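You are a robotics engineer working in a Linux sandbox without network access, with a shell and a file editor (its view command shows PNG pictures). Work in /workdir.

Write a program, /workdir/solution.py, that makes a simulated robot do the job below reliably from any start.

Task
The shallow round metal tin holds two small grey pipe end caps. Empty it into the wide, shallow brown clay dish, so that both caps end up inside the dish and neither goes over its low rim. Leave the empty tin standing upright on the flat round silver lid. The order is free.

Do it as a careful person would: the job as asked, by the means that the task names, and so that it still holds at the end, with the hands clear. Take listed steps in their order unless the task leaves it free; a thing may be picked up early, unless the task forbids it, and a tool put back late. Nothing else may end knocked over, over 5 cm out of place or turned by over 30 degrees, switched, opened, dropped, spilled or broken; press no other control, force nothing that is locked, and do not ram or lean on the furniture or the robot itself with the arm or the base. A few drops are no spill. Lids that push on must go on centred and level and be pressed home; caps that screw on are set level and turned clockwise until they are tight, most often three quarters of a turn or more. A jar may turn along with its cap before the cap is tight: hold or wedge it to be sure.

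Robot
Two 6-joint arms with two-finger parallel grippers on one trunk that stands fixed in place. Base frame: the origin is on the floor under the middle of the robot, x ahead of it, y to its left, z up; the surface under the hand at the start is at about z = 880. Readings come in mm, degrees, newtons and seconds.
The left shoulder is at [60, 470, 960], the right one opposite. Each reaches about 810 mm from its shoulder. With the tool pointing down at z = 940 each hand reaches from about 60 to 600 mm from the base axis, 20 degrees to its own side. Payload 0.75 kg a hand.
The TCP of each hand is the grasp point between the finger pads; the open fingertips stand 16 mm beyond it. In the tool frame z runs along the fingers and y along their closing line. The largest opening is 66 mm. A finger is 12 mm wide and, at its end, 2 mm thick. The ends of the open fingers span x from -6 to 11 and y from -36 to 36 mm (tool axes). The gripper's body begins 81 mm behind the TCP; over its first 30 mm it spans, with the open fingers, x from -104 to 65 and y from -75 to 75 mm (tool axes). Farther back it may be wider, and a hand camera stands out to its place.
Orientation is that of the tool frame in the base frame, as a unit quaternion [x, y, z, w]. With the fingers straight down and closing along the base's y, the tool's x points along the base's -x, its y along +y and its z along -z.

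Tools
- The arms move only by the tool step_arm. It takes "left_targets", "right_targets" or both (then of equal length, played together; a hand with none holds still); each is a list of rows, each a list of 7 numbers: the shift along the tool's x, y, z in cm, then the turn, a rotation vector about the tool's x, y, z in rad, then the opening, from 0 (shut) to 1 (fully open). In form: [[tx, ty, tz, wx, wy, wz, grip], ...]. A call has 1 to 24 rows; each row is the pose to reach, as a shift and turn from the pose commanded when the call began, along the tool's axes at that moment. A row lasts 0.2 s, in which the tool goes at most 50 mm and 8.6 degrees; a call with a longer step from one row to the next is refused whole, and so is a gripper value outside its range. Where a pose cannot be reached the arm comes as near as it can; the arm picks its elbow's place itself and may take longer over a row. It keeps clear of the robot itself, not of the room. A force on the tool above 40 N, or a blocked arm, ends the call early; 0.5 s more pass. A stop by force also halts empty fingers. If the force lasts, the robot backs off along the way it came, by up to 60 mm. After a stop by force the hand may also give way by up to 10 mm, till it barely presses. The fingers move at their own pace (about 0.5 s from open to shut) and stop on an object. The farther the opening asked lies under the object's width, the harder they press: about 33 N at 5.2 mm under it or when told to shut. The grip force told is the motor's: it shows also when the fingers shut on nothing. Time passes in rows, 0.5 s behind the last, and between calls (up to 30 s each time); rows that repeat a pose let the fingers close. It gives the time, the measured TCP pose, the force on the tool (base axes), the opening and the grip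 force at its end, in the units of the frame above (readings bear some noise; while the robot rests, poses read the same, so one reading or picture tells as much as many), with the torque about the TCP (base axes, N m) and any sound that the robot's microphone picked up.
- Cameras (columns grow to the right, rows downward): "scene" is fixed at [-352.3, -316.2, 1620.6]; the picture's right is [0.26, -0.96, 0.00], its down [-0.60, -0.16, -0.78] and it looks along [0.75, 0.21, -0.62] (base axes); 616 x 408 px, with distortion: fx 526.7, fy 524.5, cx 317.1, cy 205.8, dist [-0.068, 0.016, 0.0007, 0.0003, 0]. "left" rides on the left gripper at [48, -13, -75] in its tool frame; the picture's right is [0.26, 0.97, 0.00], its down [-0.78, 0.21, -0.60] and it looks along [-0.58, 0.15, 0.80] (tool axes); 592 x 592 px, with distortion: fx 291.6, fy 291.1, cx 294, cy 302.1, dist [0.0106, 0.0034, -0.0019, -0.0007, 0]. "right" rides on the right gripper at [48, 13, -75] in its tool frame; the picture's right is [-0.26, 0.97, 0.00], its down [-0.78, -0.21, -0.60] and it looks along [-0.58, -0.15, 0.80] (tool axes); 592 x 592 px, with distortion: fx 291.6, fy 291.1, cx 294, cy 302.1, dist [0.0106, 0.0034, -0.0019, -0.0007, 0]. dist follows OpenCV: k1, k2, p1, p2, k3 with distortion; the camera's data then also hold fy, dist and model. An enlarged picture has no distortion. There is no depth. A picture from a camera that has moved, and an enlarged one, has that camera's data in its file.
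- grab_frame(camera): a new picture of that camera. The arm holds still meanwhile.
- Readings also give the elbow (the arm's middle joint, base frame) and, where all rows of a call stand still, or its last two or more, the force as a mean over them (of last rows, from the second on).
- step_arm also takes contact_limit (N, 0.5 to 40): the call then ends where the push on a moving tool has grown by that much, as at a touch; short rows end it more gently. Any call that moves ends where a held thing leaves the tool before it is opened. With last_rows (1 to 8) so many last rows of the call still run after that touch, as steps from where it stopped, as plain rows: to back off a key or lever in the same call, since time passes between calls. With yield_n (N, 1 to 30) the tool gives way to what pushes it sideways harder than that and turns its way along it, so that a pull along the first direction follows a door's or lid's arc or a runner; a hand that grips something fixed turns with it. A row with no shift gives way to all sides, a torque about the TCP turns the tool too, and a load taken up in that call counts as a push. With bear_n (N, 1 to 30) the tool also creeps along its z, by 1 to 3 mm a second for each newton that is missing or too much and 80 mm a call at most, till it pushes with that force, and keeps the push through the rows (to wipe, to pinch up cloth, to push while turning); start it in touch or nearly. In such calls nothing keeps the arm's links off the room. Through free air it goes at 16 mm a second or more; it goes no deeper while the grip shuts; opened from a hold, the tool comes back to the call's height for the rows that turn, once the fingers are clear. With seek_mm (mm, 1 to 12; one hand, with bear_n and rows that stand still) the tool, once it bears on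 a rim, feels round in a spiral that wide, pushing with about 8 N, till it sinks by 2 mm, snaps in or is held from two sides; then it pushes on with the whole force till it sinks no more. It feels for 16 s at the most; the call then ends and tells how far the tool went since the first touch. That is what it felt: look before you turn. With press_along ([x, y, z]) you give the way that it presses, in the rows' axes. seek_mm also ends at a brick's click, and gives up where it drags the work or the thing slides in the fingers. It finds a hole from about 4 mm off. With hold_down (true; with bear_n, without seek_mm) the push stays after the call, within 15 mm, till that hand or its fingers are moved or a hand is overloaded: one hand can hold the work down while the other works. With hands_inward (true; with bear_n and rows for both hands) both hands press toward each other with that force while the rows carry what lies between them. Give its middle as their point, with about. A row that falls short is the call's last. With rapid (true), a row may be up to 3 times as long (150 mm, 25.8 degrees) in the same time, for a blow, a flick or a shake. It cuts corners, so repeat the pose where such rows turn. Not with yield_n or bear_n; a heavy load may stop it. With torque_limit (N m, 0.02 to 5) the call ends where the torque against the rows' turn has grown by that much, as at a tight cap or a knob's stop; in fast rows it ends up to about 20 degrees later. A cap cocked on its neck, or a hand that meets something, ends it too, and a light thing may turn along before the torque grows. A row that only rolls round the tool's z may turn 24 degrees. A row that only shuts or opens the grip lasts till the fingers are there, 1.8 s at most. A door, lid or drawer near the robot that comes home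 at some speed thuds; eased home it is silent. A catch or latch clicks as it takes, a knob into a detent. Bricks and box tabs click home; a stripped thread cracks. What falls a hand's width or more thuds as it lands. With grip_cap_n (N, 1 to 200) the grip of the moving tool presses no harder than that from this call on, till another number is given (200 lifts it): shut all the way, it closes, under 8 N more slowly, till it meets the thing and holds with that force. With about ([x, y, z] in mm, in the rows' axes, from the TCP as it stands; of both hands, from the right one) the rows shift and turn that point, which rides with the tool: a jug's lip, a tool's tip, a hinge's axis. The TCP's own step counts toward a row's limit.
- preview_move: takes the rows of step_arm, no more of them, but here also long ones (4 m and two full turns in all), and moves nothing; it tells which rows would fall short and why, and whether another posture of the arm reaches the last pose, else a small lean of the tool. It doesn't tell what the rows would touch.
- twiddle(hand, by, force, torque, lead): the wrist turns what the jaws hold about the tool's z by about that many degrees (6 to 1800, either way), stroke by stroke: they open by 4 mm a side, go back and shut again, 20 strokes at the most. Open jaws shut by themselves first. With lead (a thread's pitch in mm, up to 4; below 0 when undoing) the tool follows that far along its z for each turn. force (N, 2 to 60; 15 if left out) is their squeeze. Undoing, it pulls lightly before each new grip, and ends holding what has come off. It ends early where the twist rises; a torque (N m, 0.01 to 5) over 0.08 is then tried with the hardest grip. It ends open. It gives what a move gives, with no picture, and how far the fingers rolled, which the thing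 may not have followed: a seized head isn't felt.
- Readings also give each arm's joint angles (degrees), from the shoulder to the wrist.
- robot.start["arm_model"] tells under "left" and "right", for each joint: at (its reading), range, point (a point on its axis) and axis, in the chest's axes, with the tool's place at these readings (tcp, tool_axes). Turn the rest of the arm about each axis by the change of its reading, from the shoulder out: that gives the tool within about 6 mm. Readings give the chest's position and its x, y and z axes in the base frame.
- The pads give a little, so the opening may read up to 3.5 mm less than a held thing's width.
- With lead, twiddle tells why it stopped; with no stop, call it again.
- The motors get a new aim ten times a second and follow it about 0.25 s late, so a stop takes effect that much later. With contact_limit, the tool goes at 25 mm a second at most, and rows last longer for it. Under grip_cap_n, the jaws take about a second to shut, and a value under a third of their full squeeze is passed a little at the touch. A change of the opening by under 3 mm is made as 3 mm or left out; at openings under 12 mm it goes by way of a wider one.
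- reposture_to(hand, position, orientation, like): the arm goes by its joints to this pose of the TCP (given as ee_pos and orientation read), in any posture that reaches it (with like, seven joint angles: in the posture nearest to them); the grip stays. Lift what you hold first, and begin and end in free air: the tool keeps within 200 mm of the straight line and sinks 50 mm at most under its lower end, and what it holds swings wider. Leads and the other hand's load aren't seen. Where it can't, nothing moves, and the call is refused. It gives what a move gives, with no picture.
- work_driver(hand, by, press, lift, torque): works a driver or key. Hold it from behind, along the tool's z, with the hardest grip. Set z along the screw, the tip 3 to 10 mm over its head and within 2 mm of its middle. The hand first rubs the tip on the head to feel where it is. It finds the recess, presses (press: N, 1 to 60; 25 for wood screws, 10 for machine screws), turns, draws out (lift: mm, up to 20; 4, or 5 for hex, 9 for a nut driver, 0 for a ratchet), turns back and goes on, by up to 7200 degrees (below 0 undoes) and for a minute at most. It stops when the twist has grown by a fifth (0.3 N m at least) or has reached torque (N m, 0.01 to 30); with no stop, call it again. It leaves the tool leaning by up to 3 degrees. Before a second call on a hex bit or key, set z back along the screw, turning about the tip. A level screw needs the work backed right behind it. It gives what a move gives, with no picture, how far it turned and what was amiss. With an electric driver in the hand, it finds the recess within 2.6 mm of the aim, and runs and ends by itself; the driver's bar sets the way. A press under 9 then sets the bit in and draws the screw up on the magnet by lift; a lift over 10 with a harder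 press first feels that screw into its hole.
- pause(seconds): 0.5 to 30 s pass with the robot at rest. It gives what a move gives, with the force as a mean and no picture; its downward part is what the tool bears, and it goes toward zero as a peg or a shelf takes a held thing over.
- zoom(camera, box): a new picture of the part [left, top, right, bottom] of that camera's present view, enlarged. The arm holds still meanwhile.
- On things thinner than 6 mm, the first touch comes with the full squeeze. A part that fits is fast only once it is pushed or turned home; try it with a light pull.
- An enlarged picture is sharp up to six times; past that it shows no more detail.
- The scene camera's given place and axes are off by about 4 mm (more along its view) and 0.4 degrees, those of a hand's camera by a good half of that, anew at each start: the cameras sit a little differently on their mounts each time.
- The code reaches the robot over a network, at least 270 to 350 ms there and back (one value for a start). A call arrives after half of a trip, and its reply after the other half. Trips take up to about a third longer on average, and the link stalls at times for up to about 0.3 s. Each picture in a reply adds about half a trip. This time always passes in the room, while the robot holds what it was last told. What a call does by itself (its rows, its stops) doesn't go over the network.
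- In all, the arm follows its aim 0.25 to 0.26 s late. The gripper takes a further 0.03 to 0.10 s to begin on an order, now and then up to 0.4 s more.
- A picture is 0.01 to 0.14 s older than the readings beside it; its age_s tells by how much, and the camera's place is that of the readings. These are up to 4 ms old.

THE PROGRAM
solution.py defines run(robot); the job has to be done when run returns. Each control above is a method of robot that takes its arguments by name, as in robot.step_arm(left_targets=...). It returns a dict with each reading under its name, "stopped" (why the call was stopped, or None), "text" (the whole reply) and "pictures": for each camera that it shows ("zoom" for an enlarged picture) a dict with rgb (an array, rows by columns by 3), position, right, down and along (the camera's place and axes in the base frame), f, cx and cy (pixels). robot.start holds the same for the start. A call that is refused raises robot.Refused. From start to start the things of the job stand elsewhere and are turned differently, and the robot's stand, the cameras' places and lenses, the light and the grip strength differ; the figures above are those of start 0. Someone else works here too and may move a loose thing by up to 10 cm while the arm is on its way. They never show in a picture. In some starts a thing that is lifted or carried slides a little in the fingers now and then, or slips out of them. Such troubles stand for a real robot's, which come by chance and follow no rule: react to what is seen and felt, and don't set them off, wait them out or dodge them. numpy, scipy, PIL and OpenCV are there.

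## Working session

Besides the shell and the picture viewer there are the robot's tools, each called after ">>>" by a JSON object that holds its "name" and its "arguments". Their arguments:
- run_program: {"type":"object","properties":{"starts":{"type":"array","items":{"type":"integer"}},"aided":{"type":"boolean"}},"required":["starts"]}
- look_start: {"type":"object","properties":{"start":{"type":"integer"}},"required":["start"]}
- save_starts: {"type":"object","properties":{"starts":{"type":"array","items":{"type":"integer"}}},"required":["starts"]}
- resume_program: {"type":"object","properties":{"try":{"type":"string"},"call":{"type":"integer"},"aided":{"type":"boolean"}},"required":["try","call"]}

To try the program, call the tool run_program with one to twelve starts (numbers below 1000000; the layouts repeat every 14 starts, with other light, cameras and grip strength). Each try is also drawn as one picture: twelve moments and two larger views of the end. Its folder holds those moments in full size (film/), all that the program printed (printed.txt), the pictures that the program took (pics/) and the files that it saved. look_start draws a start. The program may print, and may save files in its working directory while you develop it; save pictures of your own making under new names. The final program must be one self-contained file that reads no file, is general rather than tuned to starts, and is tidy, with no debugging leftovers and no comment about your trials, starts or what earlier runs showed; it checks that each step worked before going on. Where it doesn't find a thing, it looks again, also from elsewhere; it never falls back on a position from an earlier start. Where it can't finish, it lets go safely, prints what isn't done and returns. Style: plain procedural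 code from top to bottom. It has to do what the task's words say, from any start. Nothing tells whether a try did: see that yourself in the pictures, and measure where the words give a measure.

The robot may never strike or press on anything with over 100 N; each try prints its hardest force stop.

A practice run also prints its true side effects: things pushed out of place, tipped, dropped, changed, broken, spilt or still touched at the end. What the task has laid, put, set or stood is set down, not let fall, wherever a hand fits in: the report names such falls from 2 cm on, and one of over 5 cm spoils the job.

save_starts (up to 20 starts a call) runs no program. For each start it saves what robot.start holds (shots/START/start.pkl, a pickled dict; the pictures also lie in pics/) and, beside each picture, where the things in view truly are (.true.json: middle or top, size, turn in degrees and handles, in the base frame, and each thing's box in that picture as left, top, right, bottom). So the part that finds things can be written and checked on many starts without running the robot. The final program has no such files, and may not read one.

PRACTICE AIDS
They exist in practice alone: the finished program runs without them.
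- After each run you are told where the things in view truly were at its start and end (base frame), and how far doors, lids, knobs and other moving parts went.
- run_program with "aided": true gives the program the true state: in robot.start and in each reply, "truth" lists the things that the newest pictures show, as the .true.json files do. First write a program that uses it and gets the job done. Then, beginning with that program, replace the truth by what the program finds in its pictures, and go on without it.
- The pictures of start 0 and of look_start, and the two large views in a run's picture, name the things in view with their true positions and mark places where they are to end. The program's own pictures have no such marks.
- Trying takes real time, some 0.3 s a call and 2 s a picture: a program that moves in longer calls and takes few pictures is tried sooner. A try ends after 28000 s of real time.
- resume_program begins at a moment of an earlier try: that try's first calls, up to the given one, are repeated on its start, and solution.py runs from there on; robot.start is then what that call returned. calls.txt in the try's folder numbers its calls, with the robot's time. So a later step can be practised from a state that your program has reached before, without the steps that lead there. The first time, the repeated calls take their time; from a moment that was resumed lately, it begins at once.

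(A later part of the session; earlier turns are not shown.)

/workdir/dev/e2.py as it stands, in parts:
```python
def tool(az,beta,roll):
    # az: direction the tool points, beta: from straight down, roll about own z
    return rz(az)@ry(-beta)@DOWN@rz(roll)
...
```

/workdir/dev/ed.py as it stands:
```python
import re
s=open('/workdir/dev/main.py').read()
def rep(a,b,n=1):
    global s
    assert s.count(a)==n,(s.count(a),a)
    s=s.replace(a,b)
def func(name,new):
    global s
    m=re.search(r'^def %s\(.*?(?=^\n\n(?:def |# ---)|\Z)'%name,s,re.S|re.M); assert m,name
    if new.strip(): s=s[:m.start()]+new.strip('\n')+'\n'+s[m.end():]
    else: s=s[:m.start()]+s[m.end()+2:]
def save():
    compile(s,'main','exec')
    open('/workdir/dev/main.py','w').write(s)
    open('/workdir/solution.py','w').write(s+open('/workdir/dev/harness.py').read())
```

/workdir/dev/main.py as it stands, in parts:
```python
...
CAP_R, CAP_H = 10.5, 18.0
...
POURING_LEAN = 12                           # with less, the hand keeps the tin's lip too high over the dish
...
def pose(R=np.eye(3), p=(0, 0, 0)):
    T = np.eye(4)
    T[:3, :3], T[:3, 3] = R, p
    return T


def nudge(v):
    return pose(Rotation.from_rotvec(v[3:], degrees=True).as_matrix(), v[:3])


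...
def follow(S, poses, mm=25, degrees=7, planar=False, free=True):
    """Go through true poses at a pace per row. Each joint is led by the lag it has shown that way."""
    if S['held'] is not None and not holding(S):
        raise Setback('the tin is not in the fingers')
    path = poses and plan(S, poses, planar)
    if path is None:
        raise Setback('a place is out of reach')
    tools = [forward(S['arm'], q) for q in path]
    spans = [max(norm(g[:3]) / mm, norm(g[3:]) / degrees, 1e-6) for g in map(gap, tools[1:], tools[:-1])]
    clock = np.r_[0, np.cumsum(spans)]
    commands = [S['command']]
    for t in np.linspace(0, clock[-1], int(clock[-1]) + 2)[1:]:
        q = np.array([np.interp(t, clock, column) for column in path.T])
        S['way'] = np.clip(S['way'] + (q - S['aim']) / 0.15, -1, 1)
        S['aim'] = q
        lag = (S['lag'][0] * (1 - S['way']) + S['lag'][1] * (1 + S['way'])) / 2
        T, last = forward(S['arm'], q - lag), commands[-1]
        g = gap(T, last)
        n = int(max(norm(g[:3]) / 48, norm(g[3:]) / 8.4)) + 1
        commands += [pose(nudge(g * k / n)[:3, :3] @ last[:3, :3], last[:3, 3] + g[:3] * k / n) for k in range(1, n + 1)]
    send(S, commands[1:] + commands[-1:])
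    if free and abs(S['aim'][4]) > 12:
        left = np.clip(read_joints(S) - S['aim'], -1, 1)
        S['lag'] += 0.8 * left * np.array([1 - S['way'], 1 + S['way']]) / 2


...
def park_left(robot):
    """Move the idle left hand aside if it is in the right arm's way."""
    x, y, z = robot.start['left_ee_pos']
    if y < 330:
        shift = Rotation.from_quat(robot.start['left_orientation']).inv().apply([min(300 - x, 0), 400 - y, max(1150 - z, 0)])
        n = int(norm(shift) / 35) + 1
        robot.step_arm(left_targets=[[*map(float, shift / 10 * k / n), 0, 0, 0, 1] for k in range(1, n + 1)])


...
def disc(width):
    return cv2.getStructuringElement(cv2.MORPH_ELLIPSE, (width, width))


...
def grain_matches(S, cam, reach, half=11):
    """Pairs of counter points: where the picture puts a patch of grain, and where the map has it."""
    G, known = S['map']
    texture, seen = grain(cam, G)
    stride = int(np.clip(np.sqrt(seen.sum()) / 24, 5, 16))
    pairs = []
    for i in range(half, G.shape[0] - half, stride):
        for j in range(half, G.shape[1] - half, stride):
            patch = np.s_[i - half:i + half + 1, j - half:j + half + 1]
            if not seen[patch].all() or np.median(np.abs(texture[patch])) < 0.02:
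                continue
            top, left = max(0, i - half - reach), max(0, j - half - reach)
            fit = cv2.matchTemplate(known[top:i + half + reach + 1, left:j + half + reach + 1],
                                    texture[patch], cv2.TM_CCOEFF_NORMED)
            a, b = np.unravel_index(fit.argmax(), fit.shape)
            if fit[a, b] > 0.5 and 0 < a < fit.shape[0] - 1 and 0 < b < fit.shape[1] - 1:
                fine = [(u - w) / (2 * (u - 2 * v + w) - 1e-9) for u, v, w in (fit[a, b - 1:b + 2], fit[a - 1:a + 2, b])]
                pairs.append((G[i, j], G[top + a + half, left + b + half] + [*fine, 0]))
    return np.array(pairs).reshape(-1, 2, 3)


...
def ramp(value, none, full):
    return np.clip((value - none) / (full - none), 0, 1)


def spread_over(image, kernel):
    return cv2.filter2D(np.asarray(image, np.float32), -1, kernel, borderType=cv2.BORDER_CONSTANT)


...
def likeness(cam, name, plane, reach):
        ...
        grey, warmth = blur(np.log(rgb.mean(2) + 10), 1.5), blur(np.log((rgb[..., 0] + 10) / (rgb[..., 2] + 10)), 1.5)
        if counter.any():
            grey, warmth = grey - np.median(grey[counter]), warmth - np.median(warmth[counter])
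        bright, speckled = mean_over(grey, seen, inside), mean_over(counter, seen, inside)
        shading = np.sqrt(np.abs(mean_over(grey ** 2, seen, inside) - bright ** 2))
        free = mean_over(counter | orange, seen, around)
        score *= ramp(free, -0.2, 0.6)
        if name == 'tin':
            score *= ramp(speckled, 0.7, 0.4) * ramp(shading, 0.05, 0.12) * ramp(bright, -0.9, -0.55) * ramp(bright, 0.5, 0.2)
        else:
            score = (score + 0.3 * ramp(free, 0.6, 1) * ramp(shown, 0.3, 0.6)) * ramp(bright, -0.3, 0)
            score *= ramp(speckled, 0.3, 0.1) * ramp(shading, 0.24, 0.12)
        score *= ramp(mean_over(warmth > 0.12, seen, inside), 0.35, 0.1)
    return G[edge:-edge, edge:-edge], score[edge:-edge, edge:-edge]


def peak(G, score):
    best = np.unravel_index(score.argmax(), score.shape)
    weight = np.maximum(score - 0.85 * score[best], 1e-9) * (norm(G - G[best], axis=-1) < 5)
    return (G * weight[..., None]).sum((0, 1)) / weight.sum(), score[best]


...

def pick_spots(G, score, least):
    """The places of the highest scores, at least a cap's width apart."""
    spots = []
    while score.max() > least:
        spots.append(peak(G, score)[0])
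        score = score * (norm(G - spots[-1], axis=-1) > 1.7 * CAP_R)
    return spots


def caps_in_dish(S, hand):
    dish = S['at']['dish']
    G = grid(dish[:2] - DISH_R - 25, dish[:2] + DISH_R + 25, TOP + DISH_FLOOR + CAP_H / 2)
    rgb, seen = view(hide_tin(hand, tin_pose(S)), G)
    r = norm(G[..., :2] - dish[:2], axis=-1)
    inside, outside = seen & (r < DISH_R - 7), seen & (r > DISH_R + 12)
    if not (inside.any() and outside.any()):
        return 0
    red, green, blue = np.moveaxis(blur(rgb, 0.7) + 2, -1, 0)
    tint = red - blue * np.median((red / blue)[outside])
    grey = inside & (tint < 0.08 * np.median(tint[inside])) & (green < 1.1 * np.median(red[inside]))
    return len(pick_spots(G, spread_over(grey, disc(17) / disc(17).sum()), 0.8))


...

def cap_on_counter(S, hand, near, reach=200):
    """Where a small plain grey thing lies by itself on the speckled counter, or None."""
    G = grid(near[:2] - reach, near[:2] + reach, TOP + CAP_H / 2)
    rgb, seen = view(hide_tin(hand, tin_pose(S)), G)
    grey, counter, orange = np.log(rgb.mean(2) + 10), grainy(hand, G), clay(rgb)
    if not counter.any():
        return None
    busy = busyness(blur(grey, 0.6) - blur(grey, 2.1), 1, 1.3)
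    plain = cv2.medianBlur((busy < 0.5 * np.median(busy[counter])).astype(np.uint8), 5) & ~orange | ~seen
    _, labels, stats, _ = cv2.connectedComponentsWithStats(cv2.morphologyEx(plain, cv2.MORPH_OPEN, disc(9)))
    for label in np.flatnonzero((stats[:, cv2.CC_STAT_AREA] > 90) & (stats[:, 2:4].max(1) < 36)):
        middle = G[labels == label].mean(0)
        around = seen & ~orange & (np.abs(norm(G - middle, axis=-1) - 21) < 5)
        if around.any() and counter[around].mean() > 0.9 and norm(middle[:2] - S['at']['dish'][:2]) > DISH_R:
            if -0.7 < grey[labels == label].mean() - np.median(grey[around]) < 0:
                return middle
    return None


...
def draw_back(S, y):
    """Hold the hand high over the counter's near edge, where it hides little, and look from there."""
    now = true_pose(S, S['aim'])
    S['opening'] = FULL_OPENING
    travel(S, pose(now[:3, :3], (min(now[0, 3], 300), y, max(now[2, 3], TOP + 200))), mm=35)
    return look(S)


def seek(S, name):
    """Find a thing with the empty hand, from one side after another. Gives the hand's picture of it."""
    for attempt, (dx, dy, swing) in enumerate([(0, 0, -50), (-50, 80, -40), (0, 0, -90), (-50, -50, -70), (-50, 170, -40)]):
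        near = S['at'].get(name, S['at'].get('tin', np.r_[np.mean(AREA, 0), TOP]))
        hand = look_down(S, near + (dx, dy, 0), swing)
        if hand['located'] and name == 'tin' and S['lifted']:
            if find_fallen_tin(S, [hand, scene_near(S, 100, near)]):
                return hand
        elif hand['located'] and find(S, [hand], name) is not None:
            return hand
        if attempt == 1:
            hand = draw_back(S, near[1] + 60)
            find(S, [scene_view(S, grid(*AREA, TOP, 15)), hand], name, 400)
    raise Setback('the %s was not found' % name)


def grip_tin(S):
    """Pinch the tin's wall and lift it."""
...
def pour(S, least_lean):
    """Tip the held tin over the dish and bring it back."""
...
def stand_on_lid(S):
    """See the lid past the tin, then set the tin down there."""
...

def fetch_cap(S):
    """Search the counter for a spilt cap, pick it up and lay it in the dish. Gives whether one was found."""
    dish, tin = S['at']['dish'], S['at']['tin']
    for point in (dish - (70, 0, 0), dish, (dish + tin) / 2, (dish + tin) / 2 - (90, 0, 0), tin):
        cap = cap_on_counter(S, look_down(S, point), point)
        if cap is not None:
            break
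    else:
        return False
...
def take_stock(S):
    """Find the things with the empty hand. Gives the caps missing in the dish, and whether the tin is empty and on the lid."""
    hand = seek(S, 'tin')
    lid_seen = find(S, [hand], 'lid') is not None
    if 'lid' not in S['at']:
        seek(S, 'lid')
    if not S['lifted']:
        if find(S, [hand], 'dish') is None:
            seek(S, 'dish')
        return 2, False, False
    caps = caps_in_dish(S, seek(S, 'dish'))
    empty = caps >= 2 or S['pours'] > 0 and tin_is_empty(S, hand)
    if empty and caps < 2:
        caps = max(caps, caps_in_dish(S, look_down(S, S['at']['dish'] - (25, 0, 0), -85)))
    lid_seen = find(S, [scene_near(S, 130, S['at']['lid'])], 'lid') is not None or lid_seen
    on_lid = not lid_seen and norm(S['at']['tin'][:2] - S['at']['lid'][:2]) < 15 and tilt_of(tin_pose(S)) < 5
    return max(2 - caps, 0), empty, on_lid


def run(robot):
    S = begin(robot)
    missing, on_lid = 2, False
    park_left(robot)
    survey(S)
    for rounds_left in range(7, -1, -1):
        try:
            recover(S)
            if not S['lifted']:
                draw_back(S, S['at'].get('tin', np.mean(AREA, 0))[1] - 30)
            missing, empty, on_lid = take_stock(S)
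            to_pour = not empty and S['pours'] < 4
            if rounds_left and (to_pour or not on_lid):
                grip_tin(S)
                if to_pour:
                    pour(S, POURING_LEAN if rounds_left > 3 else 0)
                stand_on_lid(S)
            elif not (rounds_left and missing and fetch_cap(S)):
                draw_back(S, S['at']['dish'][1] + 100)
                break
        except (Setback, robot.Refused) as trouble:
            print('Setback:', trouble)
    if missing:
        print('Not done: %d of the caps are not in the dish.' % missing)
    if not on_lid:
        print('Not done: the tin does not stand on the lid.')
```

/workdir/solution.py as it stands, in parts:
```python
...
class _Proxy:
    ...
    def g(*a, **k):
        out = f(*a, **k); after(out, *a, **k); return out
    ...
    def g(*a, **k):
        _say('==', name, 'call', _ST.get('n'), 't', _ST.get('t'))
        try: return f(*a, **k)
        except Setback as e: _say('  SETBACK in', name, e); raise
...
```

```bash
cd /workdir && cp dev/main.py dev/main_withfetch.py && cat > /tmp/e.py <<'E'
exec(open('/workdir/dev/ed.py').read())
func('cap_on_counter', '')
func('fetch_cap', '')
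rep('''            if rounds_left and (to_pour or not on_lid):
                grip_tin(S)
                if to_pour:
                    pour(S, POURING_LEAN if rounds_left > 3 else 0)
                stand_on_lid(S)
            elif not (rounds_left and missing and fetch_cap(S)):
                draw_back(S, S['at']['dish'][1] + 100)
                break
''', '''            if not rounds_left or (on_lid and not to_pour):
                draw_back(S, S['at']['dish'][1] + 100)
                break
            grip_tin(S)
            if to_pour:
                pour(S, POURING_LEAN if rounds_left > 3 else 0)
            stand_on_lid(S)
''')
func('pick_spots', '')
rep('''    return len(pick_spots(G, spread_over(grey, disc(17) / disc(17).sum()), 0.8))''',
'''    score, count = spread_over(grey, disc(17) / disc(17).sum()), 0
    while score.max() > 0.8:
        score, count = score * (norm(G - peak(G, score)[0], axis=-1) > 1.7 * CAP_R), count + 1
    return count''')
save()
E
python3 /tmp/e.py
python3 -m pyflakes dev/main.py 2>&1 | head; wc -l dev/main.py; awk 'length > 120 {print FILENAME": "FNR": "length}' dev/main.py
python3 - <<'E'
import re,ast
s=open('/workdir/dev/main.py').read(); t=ast.parse(s)
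names=[n.name for n in t.body if isinstance(n,ast.FunctionDef)]+[x.id for n in t.body if isinstance(n,ast.Assign) for tt in n.targets for x in ast.walk(tt) if isinstance(x,ast.Name)]
print([ (n,len(re.findall(r'\b%s\b'%n,s))) for n in names if len(re.findall(r'\b%s\b'%n,s))<3])
E
```

```text
python3.13: No module named pyflakes
1012 dev/main.py
dev/main.py: 269: 121
dev/main.py: 318: 125
dev/main.py: 429: 121
dev/main.py: 564: 126
dev/main.py: 781: 124
dev/main.py: 970: 127
[('arm_of', 2), ('begin', 2), ('joints_for', 2), ('park_left', 2), ('grain_matches', 2), ('locate', 2), ('calibrate', 2), ('past_fingers', 2), ('find_fallen_tin', 2), ('tin_is_empty', 2), ('clutter', 2), ('survey', 2), ('grip_tin', 2), ('carry_route', 2), ('pour', 2), ('stand_on_lid', 2), ('free_spot', 2), ('recover', 2), ('take_stock', 2), ('run', 1), ('LID_R', 2), ('LID_H', 2), ('CAP_R', 2), ('SURE', 2), ('POURING_LEAN', 2), ('GRIP_FORCE', 2)]
```

```bash
cd /workdir && cat > /tmp/e.py <<'E'
exec(open('/workdir/dev/ed.py').read())
rep('''        commands += [pose(nudge(g * k / n)[:3, :3] @ last[:3, :3], last[:3, 3] + g[:3] * k / n) for k in range(1, n + 1)]
''', '''        commands += [pose(nudge(g * k)[:3, :3] @ last[:3, :3], last[:3, 3] + g[:3] * k)
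                     for k in np.arange(1, n + 1) / n]
''')
rep('''        shift = Rotation.from_quat(robot.start['left_orientation']).inv().apply([min(300 - x, 0), 400 - y, max(1150 - z, 0)])
''', '''        tool = Rotation.from_quat(robot.start['left_orientation'])
        shift = tool.inv().apply([min(300 - x, 0), 400 - y, max(1150 - z, 0)])
''')
rep('''                fine = [(u - w) / (2 * (u - 2 * v + w) - 1e-9) for u, v, w in (fit[a, b - 1:b + 2], fit[a - 1:a + 2, b])]
''', '''                fine = [(u - w) / (2 * (u - 2 * v + w) - 1e-9)
                        for u, v, w in (fit[a, b - 1:b + 2], fit[a - 1:a + 2, b])]
''')
rep('''            score *= ramp(speckled, 0.7, 0.4) * ramp(shading, 0.05, 0.12) * ramp(bright, -0.9, -0.55) * ramp(bright, 0.5, 0.2)
''', '''            score *= ramp(speckled, 0.7, 0.4) * ramp(shading, 0.05, 0.12)
            score *= ramp(bright, -0.9, -0.55) * ramp(bright, 0.5, 0.2)
''')
rep('''    for attempt, (dx, dy, swing) in enumerate([(0, 0, -50), (-50, 80, -40), (0, 0, -90), (-50, -50, -70), (-50, 170, -40)]):
''', '''    vantages = [(0, 0, -50), (-50, 80, -40), (0, 0, -90), (-50, -50, -70), (-50, 170, -40)]
    for attempt, (dx, dy, swing) in enumerate(vantages):
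''')
rep('''    """Find the things with the empty hand. Gives the caps missing in the dish, and whether the tin is empty and on the lid."""
''', '''    """Look at everything. Gives how many caps the dish lacks, whether the tin is empty, whether it is on the lid."""
''')
save()
E
python3 /tmp/e.py; awk 'length > 120 {print FILENAME": "FNR": "length}' dev/main.py; cp dev/main.py solution.py; cp dev/main.py dev/main_021.py; python3 -c "import ast;ast.parse(open('solution.py').read())" && echo ok
```

```text
ok
```

>>> {"name": "run_program", "arguments": {"starts": [66,67,68,69,70,71,72,73,74,75]}}

```text
start 66: the program ran to its end; ended at 121 s after 59 calls; force stops 0; side effects: none; picture: runs/021_start66/film.png
truly, at the start (base frame, mm): pipe end cap middle [460.0, -150.0, 893.0], turned -90.0 degrees; clay dish middle [460.0, -310.0, 898.0], turned -90.0 degrees; pipe end cap middle [460.0, -190.0, 893.0], turned -90.0 degrees; pad tin middle [460.0, -170.0, 895.0], turned -90.0 degrees; tin lid middle [452.0, -45.0, 882.0], turned -179.0 degrees; forty millimetre deck screw middle [366.0, -343.0, 883.0], turned -20.0 degrees; forty millimetre deck screw middle [318.0, -361.0, 883.0], turned -60.0 degrees; forty millimetre deck screw middle [312.0, -85.0, 883.0], turned -72.0 degrees; tap spout middle [632.0, 569.0, 976.0], turned to -40.0 degrees (shut -60.0, open 60.0); forty millimetre deck screw middle [355.0, -80.0, 883.0], turned -5.0 degrees; motor oil can middle [455.0, -515.0, 1047.0], turned -94.0 degrees; rusty nipple middle [559.0, -204.0, 894.0], turned -102.0 degrees; pole clamp middle [553.0, -55.0, 1059.0], turned -90.0 degrees; duct tape middle [336.0, -7.0, 905.0], turned -90.0 degrees; tap lever middle [726.0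, 472.0, 998.0], turned to -0.0 degrees (shut 0.0, open 30.0); coffee maker stop button middle [671.0, -230.0, 1112.0], slid to -0.0 (shut 0.0, open 4.0)
truly, at the end (base frame, mm): pipe end cap middle [435.0, -312.0, 895.0], turned 100.0 degrees; clay dish middle [460.0, -310.0, 898.0], turned -90.0 degrees; pipe end cap middle [412.0, -293.0, 893.0], turned -34.0 degrees; pad tin middle [454.0, -44.0, 899.0], turned -33.0 degrees; forty millimetre deck screw middle [312.0, -85.0, 883.0], turned -72.0 degrees; forty millimetre deck screw middle [355.0, -80.0, 883.0], turned -5.0 degrees; forty millimetre deck screw middle [366.0, -343.0, 883.0], turned -20.0 degrees; forty millimetre deck screw middle [318.0, -361.0, 883.0], turned -60.0 degrees; duct tape middle [336.0, -7.0, 905.0], turned -90.0 degrees; tap spout middle [632.0, 569.0, 976.0], turned to -40.0 degrees (shut -60.0, open 60.0); pole clamp middle [553.0, -55.0, 1059.0], turned -90.0 degrees; rusty nipple middle [559.0, -204.0, 894.0], turned -102.0 degrees; tap lever middle [726.0, 472.0, 998.0], turned to -0.0 degrees (shut 0.0, open 30.0); motor oil can middle [455.0, -515.0, 1047.0], turned -94.0 degrees; corroded flat bar middle [621.0, -190.0, 912.0], turned -102.0 degrees; old pipe middle [614.0, -188.0, 892.0], turned -89.0 degrees
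truly, parts that move: tap spout turns from -60 (shut) to 60 (open) degrees: -40 at the start, -40 to -40 on the way, -40 at the end; tap lever turns from 0 (shut) to 30 (open) degrees: -0 at the start, -0 to -0 on the way, -0 at the end; coffee maker stop button slides from 0 (shut) to 4 (open) mm: -0 at the start, -0 to -0 on the way, -0 at the end; brew button slides from 0 (shut) to 4 (open) mm: -0 at the start, -0 to -0 on the way, -0 at the end

start 67: the program ran to its end; ended at 120 s after 61 calls; force stops 0; side effects: none; picture: runs/021_start67/film.png
truly, at the start (base frame, mm): pipe end cap middle [460.0, -200.0, 893.0], turned -90.0 degrees; clay dish middle [460.0, -360.0, 898.0], turned -90.0 degrees; pipe end cap middle [460.0, -240.0, 893.0], turned -90.0 degrees; pad tin middle [460.0, -220.0, 895.0], turned -90.0 degrees; tin lid middle [448.0, -68.0, 882.0], turned -93.0 degrees; forty millimetre deck screw middle [366.0, -393.0, 883.0], turned -20.0 degrees; forty millimetre deck screw middle [318.0, -411.0, 883.0], turned -60.0 degrees; forty millimetre deck screw middle [312.0, -135.0, 883.0], turned -72.0 degrees; forty millimetre deck screw middle [355.0, -130.0, 883.0], turned -5.0 degrees; pole clamp middle [553.0, -105.0, 1059.0], turned -90.0 degrees; motor oil can middle [455.0, -565.0, 1047.0], turned -94.0 degrees; duct tape middle [336.0, -57.0, 905.0], turned -90.0 degrees; coffee maker stop button middle [671.0, -280.0, 1112.0], slid to -0.0 (shut 0.0, open 4.0); brew button middle [673.0, -240.0, 1112.0], slid to -0.0 (shut 0.0, open 4.0); tap spout middle [632.0, 519.0, 976.0], turned to -40.0 degrees (shut -60.0, open 60.0); rusty nipple middle [559.0, -254.0, 894.0], turned -102.0 degrees
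truly, at the end (base frame, mm): pipe end cap middle [442.0, -381.0, 893.0], turned 60.0 degrees; clay dish middle [460.0, -360.0, 898.0], turned -90.0 degrees; pipe end cap middle [421.0, -388.0, 895.0], turned -88.0 degrees; pad tin middle [448.0, -67.0, 899.0], turned -31.0 degrees; forty millimetre deck screw middle [312.0, -135.0, 883.0], turned -72.0 degrees; forty millimetre deck screw middle [355.0, -130.0, 883.0], turned -5.0 degrees; forty millimetre deck screw middle [366.0, -393.0, 883.0], turned -20.0 degrees; forty millimetre deck screw middle [318.0, -411.0, 883.0], turned -60.0 degrees; duct tape middle [336.0, -57.0, 905.0], turned -90.0 degrees; pole clamp middle [553.0, -105.0, 1059.0], turned -90.0 degrees; rusty nipple middle [559.0, -254.0, 894.0], turned -102.0 degrees; motor oil can middle [455.0, -565.0, 1047.0], turned -94.0 degrees; corroded flat bar middle [621.0, -240.0, 912.0], turned -102.0 degrees; old pipe middle [614.0, -238.0, 892.0], turned -89.0 degrees; coffee maker stop button middle [671.0, -280.0, 1112.0], slid to -0.0 (shut 0.0, open 4.0); brew button middle [673.0, -240.0, 1112.0], slid to -0.0 (shut 0.0, open 4.0)
truly, parts that move: coffee maker stop button slides from 0 (shut) to 4 (open) mm: -0 at the start, -0 to -0 on the way, -0 at the end; brew button slides from 0 (shut) to 4 (open) mm: -0 at the start, -0 to -0 on the way, -0 at the end; tap spout turns from -60 (shut) to 60 (open) degrees: -40 at the start, -40 to -40 on the way, -40 at the end

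start 68: the program ran to its end; ended at 116 s after 57 calls; force stops 0; side effects: none; picture: runs/021_start68/film.png
truly, at the start (base frame, mm): pipe end cap middle [460.0, -150.0, 893.0], turned -90.0 degrees; clay dish middle [460.0, -310.0, 898.0], turned -90.0 degrees; pipe end cap middle [460.0, -190.0, 893.0], turned -90.0 degrees; pad tin middle [460.0, -170.0, 895.0], turned -90.0 degrees; tin lid middle [440.0, -37.0, 882.0], turned 86.0 degrees; forty millimetre deck screw middle [366.0, -343.0, 883.0], turned -20.0 degrees; forty millimetre deck screw middle [318.0, -361.0, 883.0], turned -60.0 degrees; forty millimetre deck screw middle [312.0, -85.0, 883.0], turned -72.0 degrees; tap spout middle [632.0, 569.0, 976.0], turned to -40.0 degrees (shut -60.0, open 60.0); forty millimetre deck screw middle [355.0, -80.0, 883.0], turned -5.0 degrees; motor oil can middle [455.0, -515.0, 1047.0], turned -94.0 degrees; rusty nipple middle [559.0, -204.0, 894.0], turned -102.0 degrees; pole clamp middle [553.0, -55.0, 1059.0], turned -90.0 degrees; duct tape middle [336.0, -7.0, 905.0], turned -90.0 degrees; tap lever middle [726.0, 472.0, 998.0], turned to -0.0 degrees (shut 0.0, open 30.0); coffee maker stop button middle [671.0, -230.0, 1112.0], slid to -0.0 (shut 0.0, open 4.0)
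truly, at the end (base frame, mm): pipe end cap middle [418.0, -337.0, 895.0], turned 116.0 degrees; clay dish middle [460.0, -310.0, 898.0], turned -90.0 degrees; pipe end cap middle [411.0, -315.0, 895.0], turned 104.0 degrees; pad tin middle [441.0, -37.0, 899.0], turned -36.0 degrees; forty millimetre deck screw middle [312.0, -85.0, 883.0], turned -72.0 degrees; forty millimetre deck screw middle [355.0, -80.0, 883.0], turned -5.0 degrees; forty millimetre deck screw middle [366.0, -343.0, 883.0], turned -20.0 degrees; forty millimetre deck screw middle [318.0, -361.0, 883.0], turned -60.0 degrees; duct tape middle [336.0, -7.0, 905.0], turned -90.0 degrees; tap spout middle [632.0, 569.0, 976.0], turned to -40.0 degrees (shut -60.0, open 60.0); pole clamp middle [553.0, -55.0, 1059.0], turned -90.0 degrees; rusty nipple middle [559.0, -204.0, 894.0], turned -102.0 degrees; tap lever middle [726.0, 472.0, 998.0], turned to -0.0 degrees (shut 0.0, open 30.0); motor oil can middle [455.0, -515.0, 1047.0], turned -94.0 degrees; corroded flat bar middle [621.0, -190.0, 912.0], turned -102.0 degrees; old pipe middle [614.0, -188.0, 892.0], turned -89.0 degrees
truly, parts that move: tap spout turns from -60 (shut) to 60 (open) degrees: -40 at the start, -40 to -40 on the way, -40 at the end; tap lever turns from 0 (shut) to 30 (open) degrees: -0 at the start, -0 to -0 on the way, -0 at the end; coffee maker stop button slides from 0 (shut) to 4 (open) mm: -0 at the start, -0 to -0 on the way, -0 at the end; brew button slides from 0 (shut) to 4 (open) mm: -0 at the start, -0 to -0 on the way, -0 at the end; coffee pad drawer slides from 0 (shut) to 95 (open) mm: 0 at the start, 0 to 0 on the way, 0 at the end

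start 69: the program ran to its end; ended at 119 s after 57 calls; force stops 0; side effects: none; picture: runs/021_start69/film.png
truly, at the start (base frame, mm): pipe end cap middle [460.0, -150.0, 893.0], turned -90.0 degrees; clay dish middle [460.0, -310.0, 898.0], turned -90.0 degrees; pipe end cap middle [460.0, -190.0, 893.0], turned -90.0 degrees; pad tin middle [460.0, -170.0, 895.0], turned -90.0 degrees; tin lid middle [441.0, -42.0, 882.0], turned 87.0 degrees; forty millimetre deck screw middle [318.0, -361.0, 883.0], turned -60.0 degrees; forty millimetre deck screw middle [366.0, -343.0, 883.0], turned -20.0 degrees; motor oil can middle [455.0, -515.0, 1047.0], turned -94.0 degrees; forty millimetre deck screw middle [312.0, -85.0, 883.0], turned -72.0 degrees; forty millimetre deck screw middle [355.0, -80.0, 883.0], turned -5.0 degrees; pole clamp middle [553.0, -55.0, 1059.0], turned -90.0 degrees; coffee maker stop button middle [671.0, -230.0, 1112.0], slid to -0.0 (shut 0.0, open 4.0); tap spout middle [632.0, 569.0, 976.0], turned to -40.0 degrees (shut -60.0, open 60.0); rusty nipple middle [559.0, -204.0, 894.0], turned -102.0 degrees; brew button middle [673.0, -190.0, 1112.0], slid to -0.0 (shut 0.0, open 4.0); duct tape middle [336.0, -7.0, 905.0], turned -90.0 degrees
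truly, at the end (base frame, mm): pipe end cap middle [439.0, -325.0, 893.0], turned 16.0 degrees; clay dish middle [460.0, -310.0, 898.0], turned -90.0 degrees; pipe end cap middle [408.0, -309.0, 896.0], turned -149.0 degrees; pad tin middle [441.0, -40.0, 899.0], turned -41.0 degrees; forty millimetre deck screw middle [312.0, -85.0, 883.0], turned -72.0 degrees; forty millimetre deck screw middle [355.0, -80.0, 883.0], turned -5.0 degrees; forty millimetre deck screw middle [366.0, -343.0, 883.0], turned -20.0 degrees; forty millimetre deck screw middle [318.0, -361.0, 883.0], turned -60.0 degrees; duct tape middle [336.0, -7.0, 905.0], turned -90.0 degrees; pole clamp middle [553.0, -55.0, 1059.0], turned -90.0 degrees; rusty nipple middle [559.0, -204.0, 894.0], turned -102.0 degrees; motor oil can middle [455.0, -515.0, 1047.0], turned -94.0 degrees; corroded flat bar middle [621.0, -190.0, 912.0], turned -102.0 degrees; old pipe middle [614.0, -188.0, 892.0], turned -89.0 degrees; coffee maker stop button middle [671.0, -230.0, 1112.0], slid to -0.0 (shut 0.0, open 4.0); brew button middle [673.0, -190.0, 1112.0], slid to -0.0 (shut 0.0, open 4.0)
truly, parts that move: coffee maker stop button slides from 0 (shut) to 4 (open) mm: -0 at the start, -0 to -0 on the way, -0 at the end; tap spout turns from -60 (shut) to 60 (open) degrees: -40 at the start, -40 to -40 on the way, -40 at the end; brew button slides from 0 (shut) to 4 (open) mm: -0 at the start, -0 to -0 on the way, -0 at the end

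start 70: the program ran to its end; ended at 118 s after 58 calls; force stops 0; side effects: none; picture: runs/021_start70/film.png
truly, at the start (base frame, mm): pipe end cap middle [367.0, -139.0, 893.0], turned -94.0 degrees; clay dish middle [410.0, -310.0, 898.0], turned -90.0 degrees; pipe end cap middle [363.0, -179.0, 893.0], turned -94.0 degrees; pad tin middle [365.0, -159.0, 895.0], turned -94.0 degrees; tin lid middle [375.0, -66.0, 882.0], turned -90.0 degrees; motor oil can middle [405.0, -515.0, 1047.0], turned -94.0 degrees; forty millimetre deck screw middle [268.0, -361.0, 883.0], turned -60.0 degrees; forty millimetre deck screw middle [316.0, -343.0, 883.0], turned -20.0 degrees; tap spout middle [582.0, 569.0, 976.0], turned to -40.0 degrees (shut -60.0, open 60.0); tap lever middle [676.0, 472.0, 998.0], turned to -0.0 degrees (shut 0.0, open 30.0); rusty nipple middle [509.0, -204.0, 894.0], turned -102.0 degrees; black hose middle [588.0, -345.0, 913.0]; coffee maker stop button middle [621.0, -230.0, 1112.0], slid to -0.0 (shut 0.0, open 4.0); sprinkler base middle [590.0, -393.0, 931.0], turned -90.0 degrees; brew button middle [623.0, -190.0, 1112.0], slid to -0.0 (shut 0.0, open 4.0); corroded flat bar middle [571.0, -190.0, 912.0], turned -102.0 degrees
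truly, at the end (base frame, mm): clay dish middle [410.0, -310.0, 898.0], turned -90.0 degrees; pipe end cap middle [383.0, -284.0, 893.0], turned -127.0 degrees; pad tin middle [373.0, -65.0, 899.0], turned -58.0 degrees; forty millimetre deck screw middle [262.0, -85.0, 883.0], turned -72.0 degrees; forty millimetre deck screw middle [305.0, -80.0, 883.0], turned -5.0 degrees; tap spout middle [582.0, 569.0, 976.0], turned to -40.0 degrees (shut -60.0, open 60.0); forty millimetre deck screw middle [316.0, -343.0, 883.0], turned -20.0 degrees; forty millimetre deck screw middle [268.0, -361.0, 883.0], turned -60.0 degrees; pole clamp middle [503.0, -55.0, 1059.0], turned -90.0 degrees; duct tape middle [286.0, -7.0, 905.0], turned -90.0 degrees; rusty nipple middle [509.0, -204.0, 894.0], turned -102.0 degrees; tap lever middle [676.0, 472.0, 998.0], turned to -0.0 degrees (shut 0.0, open 30.0); corroded flat bar middle [571.0, -190.0, 912.0], turned -102.0 degrees; brew button middle [623.0, -190.0, 1112.0], slid to -0.0 (shut 0.0, open 4.0); old pipe middle [564.0, -188.0, 892.0], turned -89.0 degrees; motor oil can middle [405.0, -515.0, 1047.0], turned -94.0 degrees
truly, parts that move: tap spout turns from -60 (shut) to 60 (open) degrees: -40 at the start, -40 to -40 on the way, -40 at the end; tap lever turns from 0 (shut) to 30 (open) degrees: -0 at the start, -0 to -0 on the way, -0 at the end; coffee maker stop button slides from 0 (shut) to 4 (open) mm: -0 at the start, -0 to -0 on the way, -0 at the end; brew button slides from 0 (shut) to 4 (open) mm: -0 at the start, -0 to -0 on the way, -0 at the end
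Not done: 1 of the caps are not in the dish.

start 71: the program ran to its end; ended at 121 s after 61 calls; force stops 0; side effects: none; picture: runs/021_start71/film.png
truly, at the start (base frame, mm): pipe end cap middle [560.0, -150.0, 893.0], turned -90.0 degrees; clay dish middle [560.0, -310.0, 898.0], turned -90.0 degrees; pipe end cap middle [560.0, -190.0, 893.0], turned -90.0 degrees; pad tin middle [560.0, -170.0, 895.0], turned -90.0 degrees; tin lid middle [544.0, -63.0, 882.0], turned -1.0 degrees; forty millimetre deck screw middle [418.0, -361.0, 883.0], turned -60.0 degrees; forty millimetre deck screw middle [466.0, -343.0, 883.0], turned -20.0 degrees; forty millimetre deck screw middle [412.0, -85.0, 883.0], turned -72.0 degrees; forty millimetre deck screw middle [455.0, -80.0, 883.0], turned -5.0 degrees; duct tape middle [436.0, -7.0, 905.0], turned -90.0 degrees; motor oil can middle [555.0, -515.0, 1047.0], turned -94.0 degrees; tap spout middle [732.0, 569.0, 976.0], turned to -40.0 degrees (shut -60.0, open 60.0); rusty nipple middle [659.0, -204.0, 894.0], turned -102.0 degrees; pole clamp middle [653.0, -55.0, 1059.0], turned -90.0 degrees; corroded flat bar middle [721.0, -190.0, 912.0], turned -102.0 degrees; old pipe middle [714.0, -188.0, 892.0], turned -89.0 degrees
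truly, at the end (base frame, mm): pipe end cap middle [514.0, -327.0, 895.0], turned 111.0 degrees; clay dish middle [560.0, -310.0, 898.0], turned -90.0 degrees; pipe end cap middle [524.0, -300.0, 893.0], turned 73.0 degrees; pad tin middle [545.0, -62.0, 899.0], turned -49.0 degrees; forty millimetre deck screw middle [412.0, -85.0, 883.0], turned -72.0 degrees; forty millimetre deck screw middle [418.0, -361.0, 883.0], turned -60.0 degrees; forty millimetre deck screw middle [455.0, -80.0, 883.0], turned -5.0 degrees; forty millimetre deck screw middle [466.0, -343.0, 883.0], turned -20.0 degrees; duct tape middle [436.0, -7.0, 905.0], turned -90.0 degrees; tap spout middle [732.0, 569.0, 976.0], turned to -40.0 degrees (shut -60.0, open 60.0); pole clamp middle [653.0, -55.0, 1059.0], turned -90.0 degrees; motor oil can middle [555.0, -515.0, 1047.0], turned -94.0 degrees; rusty nipple middle [659.0, -204.0, 894.0], turned -102.0 degrees; tap lever middle [826.0, 472.0, 998.0], turned to -0.0 degrees (shut 0.0, open 30.0)
truly, parts that move: tap spout turns from -60 (shut) to 60 (open) degrees: -40 at the start, -40 to -40 on the way, -40 at the end; tap lever turns from 0 (shut) to 30 (open) degrees: -0 at the start, -0 to -0 on the way, -0 at the end; coffee pad drawer slides from 0 (shut) to 95 (open) mm: 0 at the start, 0 to 0 on the way, 0 at the end; coffee maker stop button slides from 0 (shut) to 4 (open) mm: -0 at the start, -0 to -0 on the way, -0 at the end

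start 72: the program ran to its end; ended at 119 s after 60 calls; force stops 0; side effects: none; picture: runs/021_start72/film.png
truly, at the start (base frame, mm): pipe end cap middle [560.0, -150.0, 893.0], turned -90.0 degrees; clay dish middle [560.0, -310.0, 898.0], turned -90.0 degrees; pipe end cap middle [560.0, -190.0, 893.0], turned -90.0 degrees; pad tin middle [560.0, -170.0, 895.0], turned -90.0 degrees; tin lid middle [543.0, -66.0, 882.0], turned -8.0 degrees; forty millimetre deck screw middle [418.0, -361.0, 883.0], turned -60.0 degrees; forty millimetre deck screw middle [466.0, -343.0, 883.0], turned -20.0 degrees; motor oil can middle [555.0, -515.0, 1047.0], turned -94.0 degrees; forty millimetre deck screw middle [412.0, -85.0, 883.0], turned -72.0 degrees; forty millimetre deck screw middle [455.0, -80.0, 883.0], turned -5.0 degrees; tap spout middle [732.0, 569.0, 976.0], turned to -40.0 degrees (shut -60.0, open 60.0); duct tape middle [436.0, -7.0, 905.0], turned -90.0 degrees; rusty nipple middle [659.0, -204.0, 894.0], turned -102.0 degrees; pole clamp middle [653.0, -55.0, 1059.0], turned -90.0 degrees; tap lever middle [826.0, 472.0, 998.0], turned to -0.0 degrees (shut 0.0, open 30.0); coffee maker stop button middle [771.0, -230.0, 1112.0], slid to -0.0 (shut 0.0, open 4.0)
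truly, at the end (base frame, mm): pipe end cap middle [550.0, -319.0, 893.0], turned 46.0 degrees; clay dish middle [560.0, -310.0, 898.0], turned -90.0 degrees; pipe end cap middle [529.0, -308.0, 893.0], turned 58.0 degrees; pad tin middle [543.0, -68.0, 899.0], turned -38.0 degrees; forty millimetre deck screw middle [412.0, -85.0, 883.0], turned -72.0 degrees; forty millimetre deck screw middle [418.0, -361.0, 883.0], turned -60.0 degrees; forty millimetre deck screw middle [455.0, -80.0, 883.0], turned -5.0 degrees; forty millimetre deck screw middle [466.0, -343.0, 883.0], turned -20.0 degrees; duct tape middle [436.0, -7.0, 905.0], turned -90.0 degrees; tap spout middle [732.0, 569.0, 976.0], turned to -40.0 degrees (shut -60.0, open 60.0); pole clamp middle [653.0, -55.0, 1059.0], turned -90.0 degrees; rusty nipple middle [659.0, -204.0, 894.0], turned -102.0 degrees; motor oil can middle [555.0, -515.0, 1047.0], turned -94.0 degrees; tap lever middle [826.0, 472.0, 998.0], turned to -0.0 degrees (shut 0.0, open 30.0); drip emitter middle [596.0, 69.0, 890.0], turned -90.0 degrees
truly, parts that move: tap spout turns from -60 (shut) to 60 (open) degrees: -40 at the start, -40 to -40 on the way, -40 at the end; tap lever turns from 0 (shut) to 30 (open) degrees: -0 at the start, -0 to -0 on the way, -0 at the end; coffee maker stop button slides from 0 (shut) to 4 (open) mm: -0 at the start, -0 to -0 on the way, -0 at the end; brew button slides from 0 (shut) to 4 (open) mm: -0 at the start, -0 to -0 on the way, -0 at the end; coffee pad drawer slides from 0 (shut) to 95 (open) mm: 0 at the start, 0 to 0 on the way, 0 at the end

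start 73: the program ran to its end; ended at 116 s after 59 calls; force stops 0; side effects: none; picture: runs/021_start73/film.png
truly, at the start (base frame, mm): pipe end cap middle [480.0, -142.0, 893.0], turned -98.0 degrees; clay dish middle [510.0, -310.0, 898.0], turned -90.0 degrees; pipe end cap middle [474.0, -182.0, 893.0], turned -98.0 degrees; pad tin middle [477.0, -162.0, 895.0], turned -98.0 degrees; tin lid middle [475.0, -66.0, 882.0], turned -90.0 degrees; forty millimetre deck screw middle [368.0, -361.0, 883.0], turned -60.0 degrees; forty millimetre deck screw middle [416.0, -343.0, 883.0], turned -20.0 degrees; forty millimetre deck screw middle [362.0, -85.0, 883.0], turned -72.0 degrees; motor oil can middle [505.0, -515.0, 1047.0], turned -94.0 degrees; forty millimetre deck screw middle [405.0, -80.0, 883.0], turned -5.0 degrees; tap spout middle [682.0, 569.0, 976.0], turned to -40.0 degrees (shut -60.0, open 60.0); duct tape middle [386.0, -7.0, 905.0], turned -90.0 degrees; rusty nipple middle [609.0, -204.0, 894.0], turned -102.0 degrees; tap lever middle [776.0, 472.0, 998.0], turned to -0.0 degrees (shut 0.0, open 30.0); pole clamp middle [603.0, -55.0, 1059.0], turned -90.0 degrees; coffee maker stop button middle [721.0, -230.0, 1112.0], slid to -0.0 (shut 0.0, open 4.0)
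truly, at the end (base frame, mm): pipe end cap middle [478.0, -345.0, 893.0], turned -151.0 degrees; clay dish middle [510.0, -310.0, 898.0], turned -90.0 degrees; pipe end cap middle [462.0, -325.0, 895.0], turned 161.0 degrees; pad tin middle [477.0, -67.0, 899.0], turned -72.0 degrees; forty millimetre deck screw middle [362.0, -85.0, 883.0], turned -72.0 degrees; forty millimetre deck screw middle [405.0, -80.0, 883.0], turned -5.0 degrees; forty millimetre deck screw middle [368.0, -361.0, 883.0], turned -60.0 degrees; forty millimetre deck screw middle [416.0, -343.0, 883.0], turned -20.0 degrees; duct tape middle [386.0, -7.0, 905.0], turned -90.0 degrees; tap spout middle [682.0, 569.0, 976.0], turned to -40.0 degrees (shut -60.0, open 60.0); pole clamp middle [603.0, -55.0, 1059.0], turned -90.0 degrees; rusty nipple middle [609.0, -204.0, 894.0], turned -102.0 degrees; motor oil can middle [505.0, -515.0, 1047.0], turned -94.0 degrees; tap lever middle [776.0, 472.0, 998.0], turned to -0.0 degrees (shut 0.0, open 30.0); corroded flat bar middle [671.0, -190.0, 912.0], turned -102.0 degrees; old pipe middle [664.0, -188.0, 892.0], turned -89.0 degrees
truly, parts that move: tap spout turns from -60 (shut) to 60 (open) degrees: -40 at the start, -40 to -40 on the way, -40 at the end; tap lever turns from 0 (shut) to 30 (open) degrees: -0 at the start, -0 to -0 on the way, -0 at the end; coffee maker stop button slides from 0 (shut) to 4 (open) mm: -0 at the start, -0 to -0 on the way, -0 at the end; brew button slides from 0 (shut) to 4 (open) mm: -0 at the start, -0 to -0 on the way, -0 at the end

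start 74: the program ran to its end; ended at 115 s after 59 calls; force stops 0; side effects: none; picture: runs/021_start74/film.png
truly, at the start (base frame, mm): pipe end cap middle [460.0, -150.0, 893.0], turned -90.0 degrees; clay dish middle [460.0, -310.0, 898.0], turned -90.0 degrees; pipe end cap middle [460.0, -190.0, 893.0], turned -90.0 degrees; pad tin middle [460.0, -170.0, 895.0], turned -90.0 degrees; tin lid middle [447.0, -48.0, 882.0], turned -167.0 degrees; forty millimetre deck screw middle [318.0, -361.0, 883.0], turned -60.0 degrees; forty millimetre deck screw middle [366.0, -343.0, 883.0], turned -20.0 degrees; tap spout middle [632.0, 569.0, 976.0], turned to -40.0 degrees (shut -60.0, open 60.0); motor oil can middle [455.0, -515.0, 1047.0], turned -94.0 degrees; forty millimetre deck screw middle [312.0, -85.0, 883.0], turned -72.0 degrees; forty millimetre deck screw middle [355.0, -80.0, 883.0], turned -5.0 degrees; pole clamp middle [553.0, -55.0, 1059.0], turned -90.0 degrees; rusty nipple middle [559.0, -204.0, 894.0], turned -102.0 degrees; duct tape middle [336.0, -7.0, 905.0], turned -90.0 degrees; tap lever middle [726.0, 472.0, 998.0], turned to -0.0 degrees (shut 0.0, open 30.0); coffee maker stop button middle [671.0, -230.0, 1112.0], slid to -0.0 (shut 0.0, open 4.0)
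truly, at the end (base frame, mm): pipe end cap middle [527.0, -110.0, 889.0], turned 97.0 degrees; clay dish middle [460.0, -310.0, 898.0], turned -90.0 degrees; pipe end cap middle [431.0, -314.0, 895.0], turned 147.0 degrees; pad tin middle [446.0, -48.0, 899.0], turned -33.0 degrees; forty millimetre deck screw middle [312.0, -85.0, 883.0], turned -72.0 degrees; forty millimetre deck screw middle [355.0, -80.0, 883.0], turned -5.0 degrees; forty millimetre deck screw middle [366.0, -343.0, 883.0], turned -20.0 degrees; forty millimetre deck screw middle [318.0, -361.0, 883.0], turned -60.0 degrees; duct tape middle [336.0, -7.0, 905.0], turned -90.0 degrees; tap spout middle [632.0, 569.0, 976.0], turned to -40.0 degrees (shut -60.0, open 60.0); pole clamp middle [553.0, -55.0, 1059.0], turned -90.0 degrees; rusty nipple middle [559.0, -204.0, 894.0], turned -102.0 degrees; tap lever middle [726.0, 472.0, 998.0], turned to -0.0 degrees (shut 0.0, open 30.0); motor oil can middle [455.0, -515.0, 1047.0], turned -94.0 degrees; corroded flat bar middle [621.0, -190.0, 912.0], turned -102.0 degrees; old pipe middle [614.0, -188.0, 892.0], turned -89.0 degrees
truly, parts that move: tap spout turns from -60 (shut) to 60 (open) degrees: -40 at the start, -40 to -40 on the way, -40 at the end; tap lever turns from 0 (shut) to 30 (open) degrees: -0 at the start, -0 to -0 on the way, -0 at the end; coffee maker stop button slides from 0 (shut) to 4 (open) mm: -0 at the start, -0 to -0 on the way, -0 at the end; brew button slides from 0 (shut) to 4 (open) mm: -0 at the start, -0 to -0 on the way, -0 at the end
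Not done: 1 of the caps are not in the dish.

start 75: the program ran to its end; ended at 112 s after 55 calls; force stops 0; side effects: none; picture: runs/021_start75/film.png
truly, at the start (base frame, mm): pipe end cap middle [460.0, -200.0, 893.0], turned -90.0 degrees; clay dish middle [460.0, -360.0, 898.0], turned -90.0 degrees; pipe end cap middle [460.0, -240.0, 893.0], turned -90.0 degrees; pad tin middle [460.0, -220.0, 895.0], turned -90.0 degrees; tin lid middle [439.0, -61.0, 882.0], turned 180.0 degrees; forty millimetre deck screw middle [318.0, -411.0, 883.0], turned -60.0 degrees; forty millimetre deck screw middle [366.0, -393.0, 883.0], turned -20.0 degrees; motor oil can middle [455.0, -565.0, 1047.0], turned -94.0 degrees; forty millimetre deck screw middle [312.0, -135.0, 883.0], turned -72.0 degrees; forty millimetre deck screw middle [355.0, -130.0, 883.0], turned -5.0 degrees; pole clamp middle [553.0, -105.0, 1059.0], turned -90.0 degrees; tap spout middle [632.0, 519.0, 976.0], turned to -40.0 degrees (shut -60.0, open 60.0); duct tape middle [336.0, -57.0, 905.0], turned -90.0 degrees; coffee maker stop button middle [671.0, -280.0, 1112.0], slid to -0.0 (shut 0.0, open 4.0); rusty nipple middle [559.0, -254.0, 894.0], turned -102.0 degrees; brew button middle [673.0, -240.0, 1112.0], slid to -0.0 (shut 0.0, open 4.0)
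truly, at the end (base frame, mm): pipe end cap middle [425.0, -398.0, 895.0], turned -61.0 degrees; clay dish middle [460.0, -360.0, 898.0], turned -90.0 degrees; pipe end cap middle [414.0, -379.0, 895.0], turned 101.0 degrees; pad tin middle [439.0, -63.0, 899.0], turned -34.0 degrees; forty millimetre deck screw middle [312.0, -135.0, 883.0], turned -72.0 degrees; forty millimetre deck screw middle [355.0, -130.0, 883.0], turned -5.0 degrees; forty millimetre deck screw middle [366.0, -393.0, 883.0], turned -20.0 degrees; forty millimetre deck screw middle [318.0, -411.0, 883.0], turned -60.0 degrees; duct tape middle [336.0, -57.0, 905.0], turned -90.0 degrees; pole clamp middle [553.0, -105.0, 1059.0], turned -90.0 degrees; rusty nipple middle [559.0, -254.0, 894.0], turned -102.0 degrees; motor oil can middle [455.0, -565.0, 1047.0], turned -94.0 degrees; corroded flat bar middle [621.0, -240.0, 912.0], turned -102.0 degrees; old pipe middle [614.0, -238.0, 892.0], turned -89.0 degrees; coffee maker stop button middle [671.0, -280.0, 1112.0], slid to -0.0 (shut 0.0, open 4.0); tap spout middle [632.0, 519.0, 976.0], turned to -40.0 degrees (shut -60.0, open 60.0)
truly, parts that move: tap spout turns from -60 (shut) to 60 (open) degrees: -40 at the start, -40 to -40 on the way, -40 at the end; coffee maker stop button slides from 0 (shut) to 4 (open) mm: -0 at the start, -0 to -0 on the way, -0 at the end; brew button slides from 0 (shut) to 4 (open) mm: -0 at the start, -0 to -0 on the way, -0 at the end; coffee pad drawer slides from 0 (shut) to 95 (open) mm: 0 at the start, 0 to 0 on the way, 0 at the end
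```

```bash
cd /workdir; ls runs/021_start74/pics runs/021_start74/film | tr '\n' ' '; echo; ls runs/021_start70/pics | tr '\n' ' '; echo; cut -c1-60 runs/021_start74/calls.txt | sed -n 8,45p | tr '\n' ';'
```

```text
runs/021_start74/film: 00_0s.png 01_20s.png 02_25s.png 03_37s.png 04_45s.png 05_57s.png 06_63s.png 07_78s.png 08_84s.png 09_96s.png 10_107s.png 11_115s.png  runs/021_start74/pics: 000_left.json 000_left.png 000_right.json 000_right.png 000_scene.json 000_scene.png 001_zoom.json 001_zoom.png 002_zoom.json 002_zoom.png 003_zoom.json 003_zoom.png 004_zoom.json 004_zoom.png 005_zoom.json 005_zoom.png 006_zoom.json 006_zoom.png 009_right.json 009_right.png 013_right.json 013_right.png 015_right.json 015_right.png 018_right.json 018_right.png 024_right.json 024_right.png 026_zoom.json 026_zoom.png 030_right.json 030_right.png 031_zoom.json 031_zoom.png 040_right.json 040_right.png 041_zoom.json 041_zoom.png 045_right.json 045_right.png 046_zoom.json 046_zoom.png 050_right.json 050_right.png 051_zoom.json 051_zoom.png 065_right.json 065_right.png 066_zoom.json 066_zoom.png 069_right.json 069_right.png 071_right.json 071_right.png 072_zoom.json 072_zoom.png 075_right.json 075_right.png 
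000_left.json 000_left.png 000_right.json 000_right.png 000_scene.json 000_scene.png 001_zoom.json 001_zoom.png 002_zoom.json 002_zoom.png 003_zoom.json 003_zoom.png 004_zoom.json 004_zoom.png 005_zoom.json 005_zoom.png 008_right.json 008_right.png 012_right.json 012_right.png 015_right.json 015_right.png 017_right.json 017_right.png 024_right.json 024_right.png 025_zoom.json 025_zoom.png 029_right.json 029_right.png 030_zoom.json 030_zoom.png 039_right.json 039_right.png 040_zoom.json 040_zoom.png 044_right.json 044_right.png 045_zoom.json 045_zoom.png 049_right.json 049_right.png 050_zoom.json 050_zoom.png 064_right.json 064_right.png 065_zoom.json 065_zoom.png 068_right.json 068_right.png 070_right.json 070_right.png 071_zoom.json 071_zoom.png 074_right.json 074_right.png 
8 12.9 s grab_frame;9 20.0 s step_arm;10 21.0 s step_arm;11 21.3 s grab_frame;12 25.0 s step_arm;13 25.3 s grab_frame;14 28.1 s step_arm;15 28.4 s grab_frame;16 31.4 s step_arm;17 32.6 s step_arm;18 34.5 s step_arm;19 36.3 s step_arm;20 36.7 s grab_frame;21 37.8 s zoom;22 40.7 s step_arm;23 45.1 s step_arm;24 45.4 s grab_frame;25 46.4 s zoom;26 51.5 s step_arm;27 55.5 s step_arm;28 57.3 s pause;29 61.2 s step_arm;30 62.6 s step_arm;31 62.9 s grab_frame;32 63.9 s zoom;33 71.4 s step_arm;34 72.4 s step_arm;35 72.7 s grab_frame;36 73.8 s zoom;37 77.7 s step_arm;38 79.4 s step_arm;39 79.7 s grab_frame;40 80.9 s zoom;41 84.1 s step_arm;42 85.4 s step_arm;43 86.6 s step_arm;44 87.8 s step_arm;45 89.1 s step_arm;
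```

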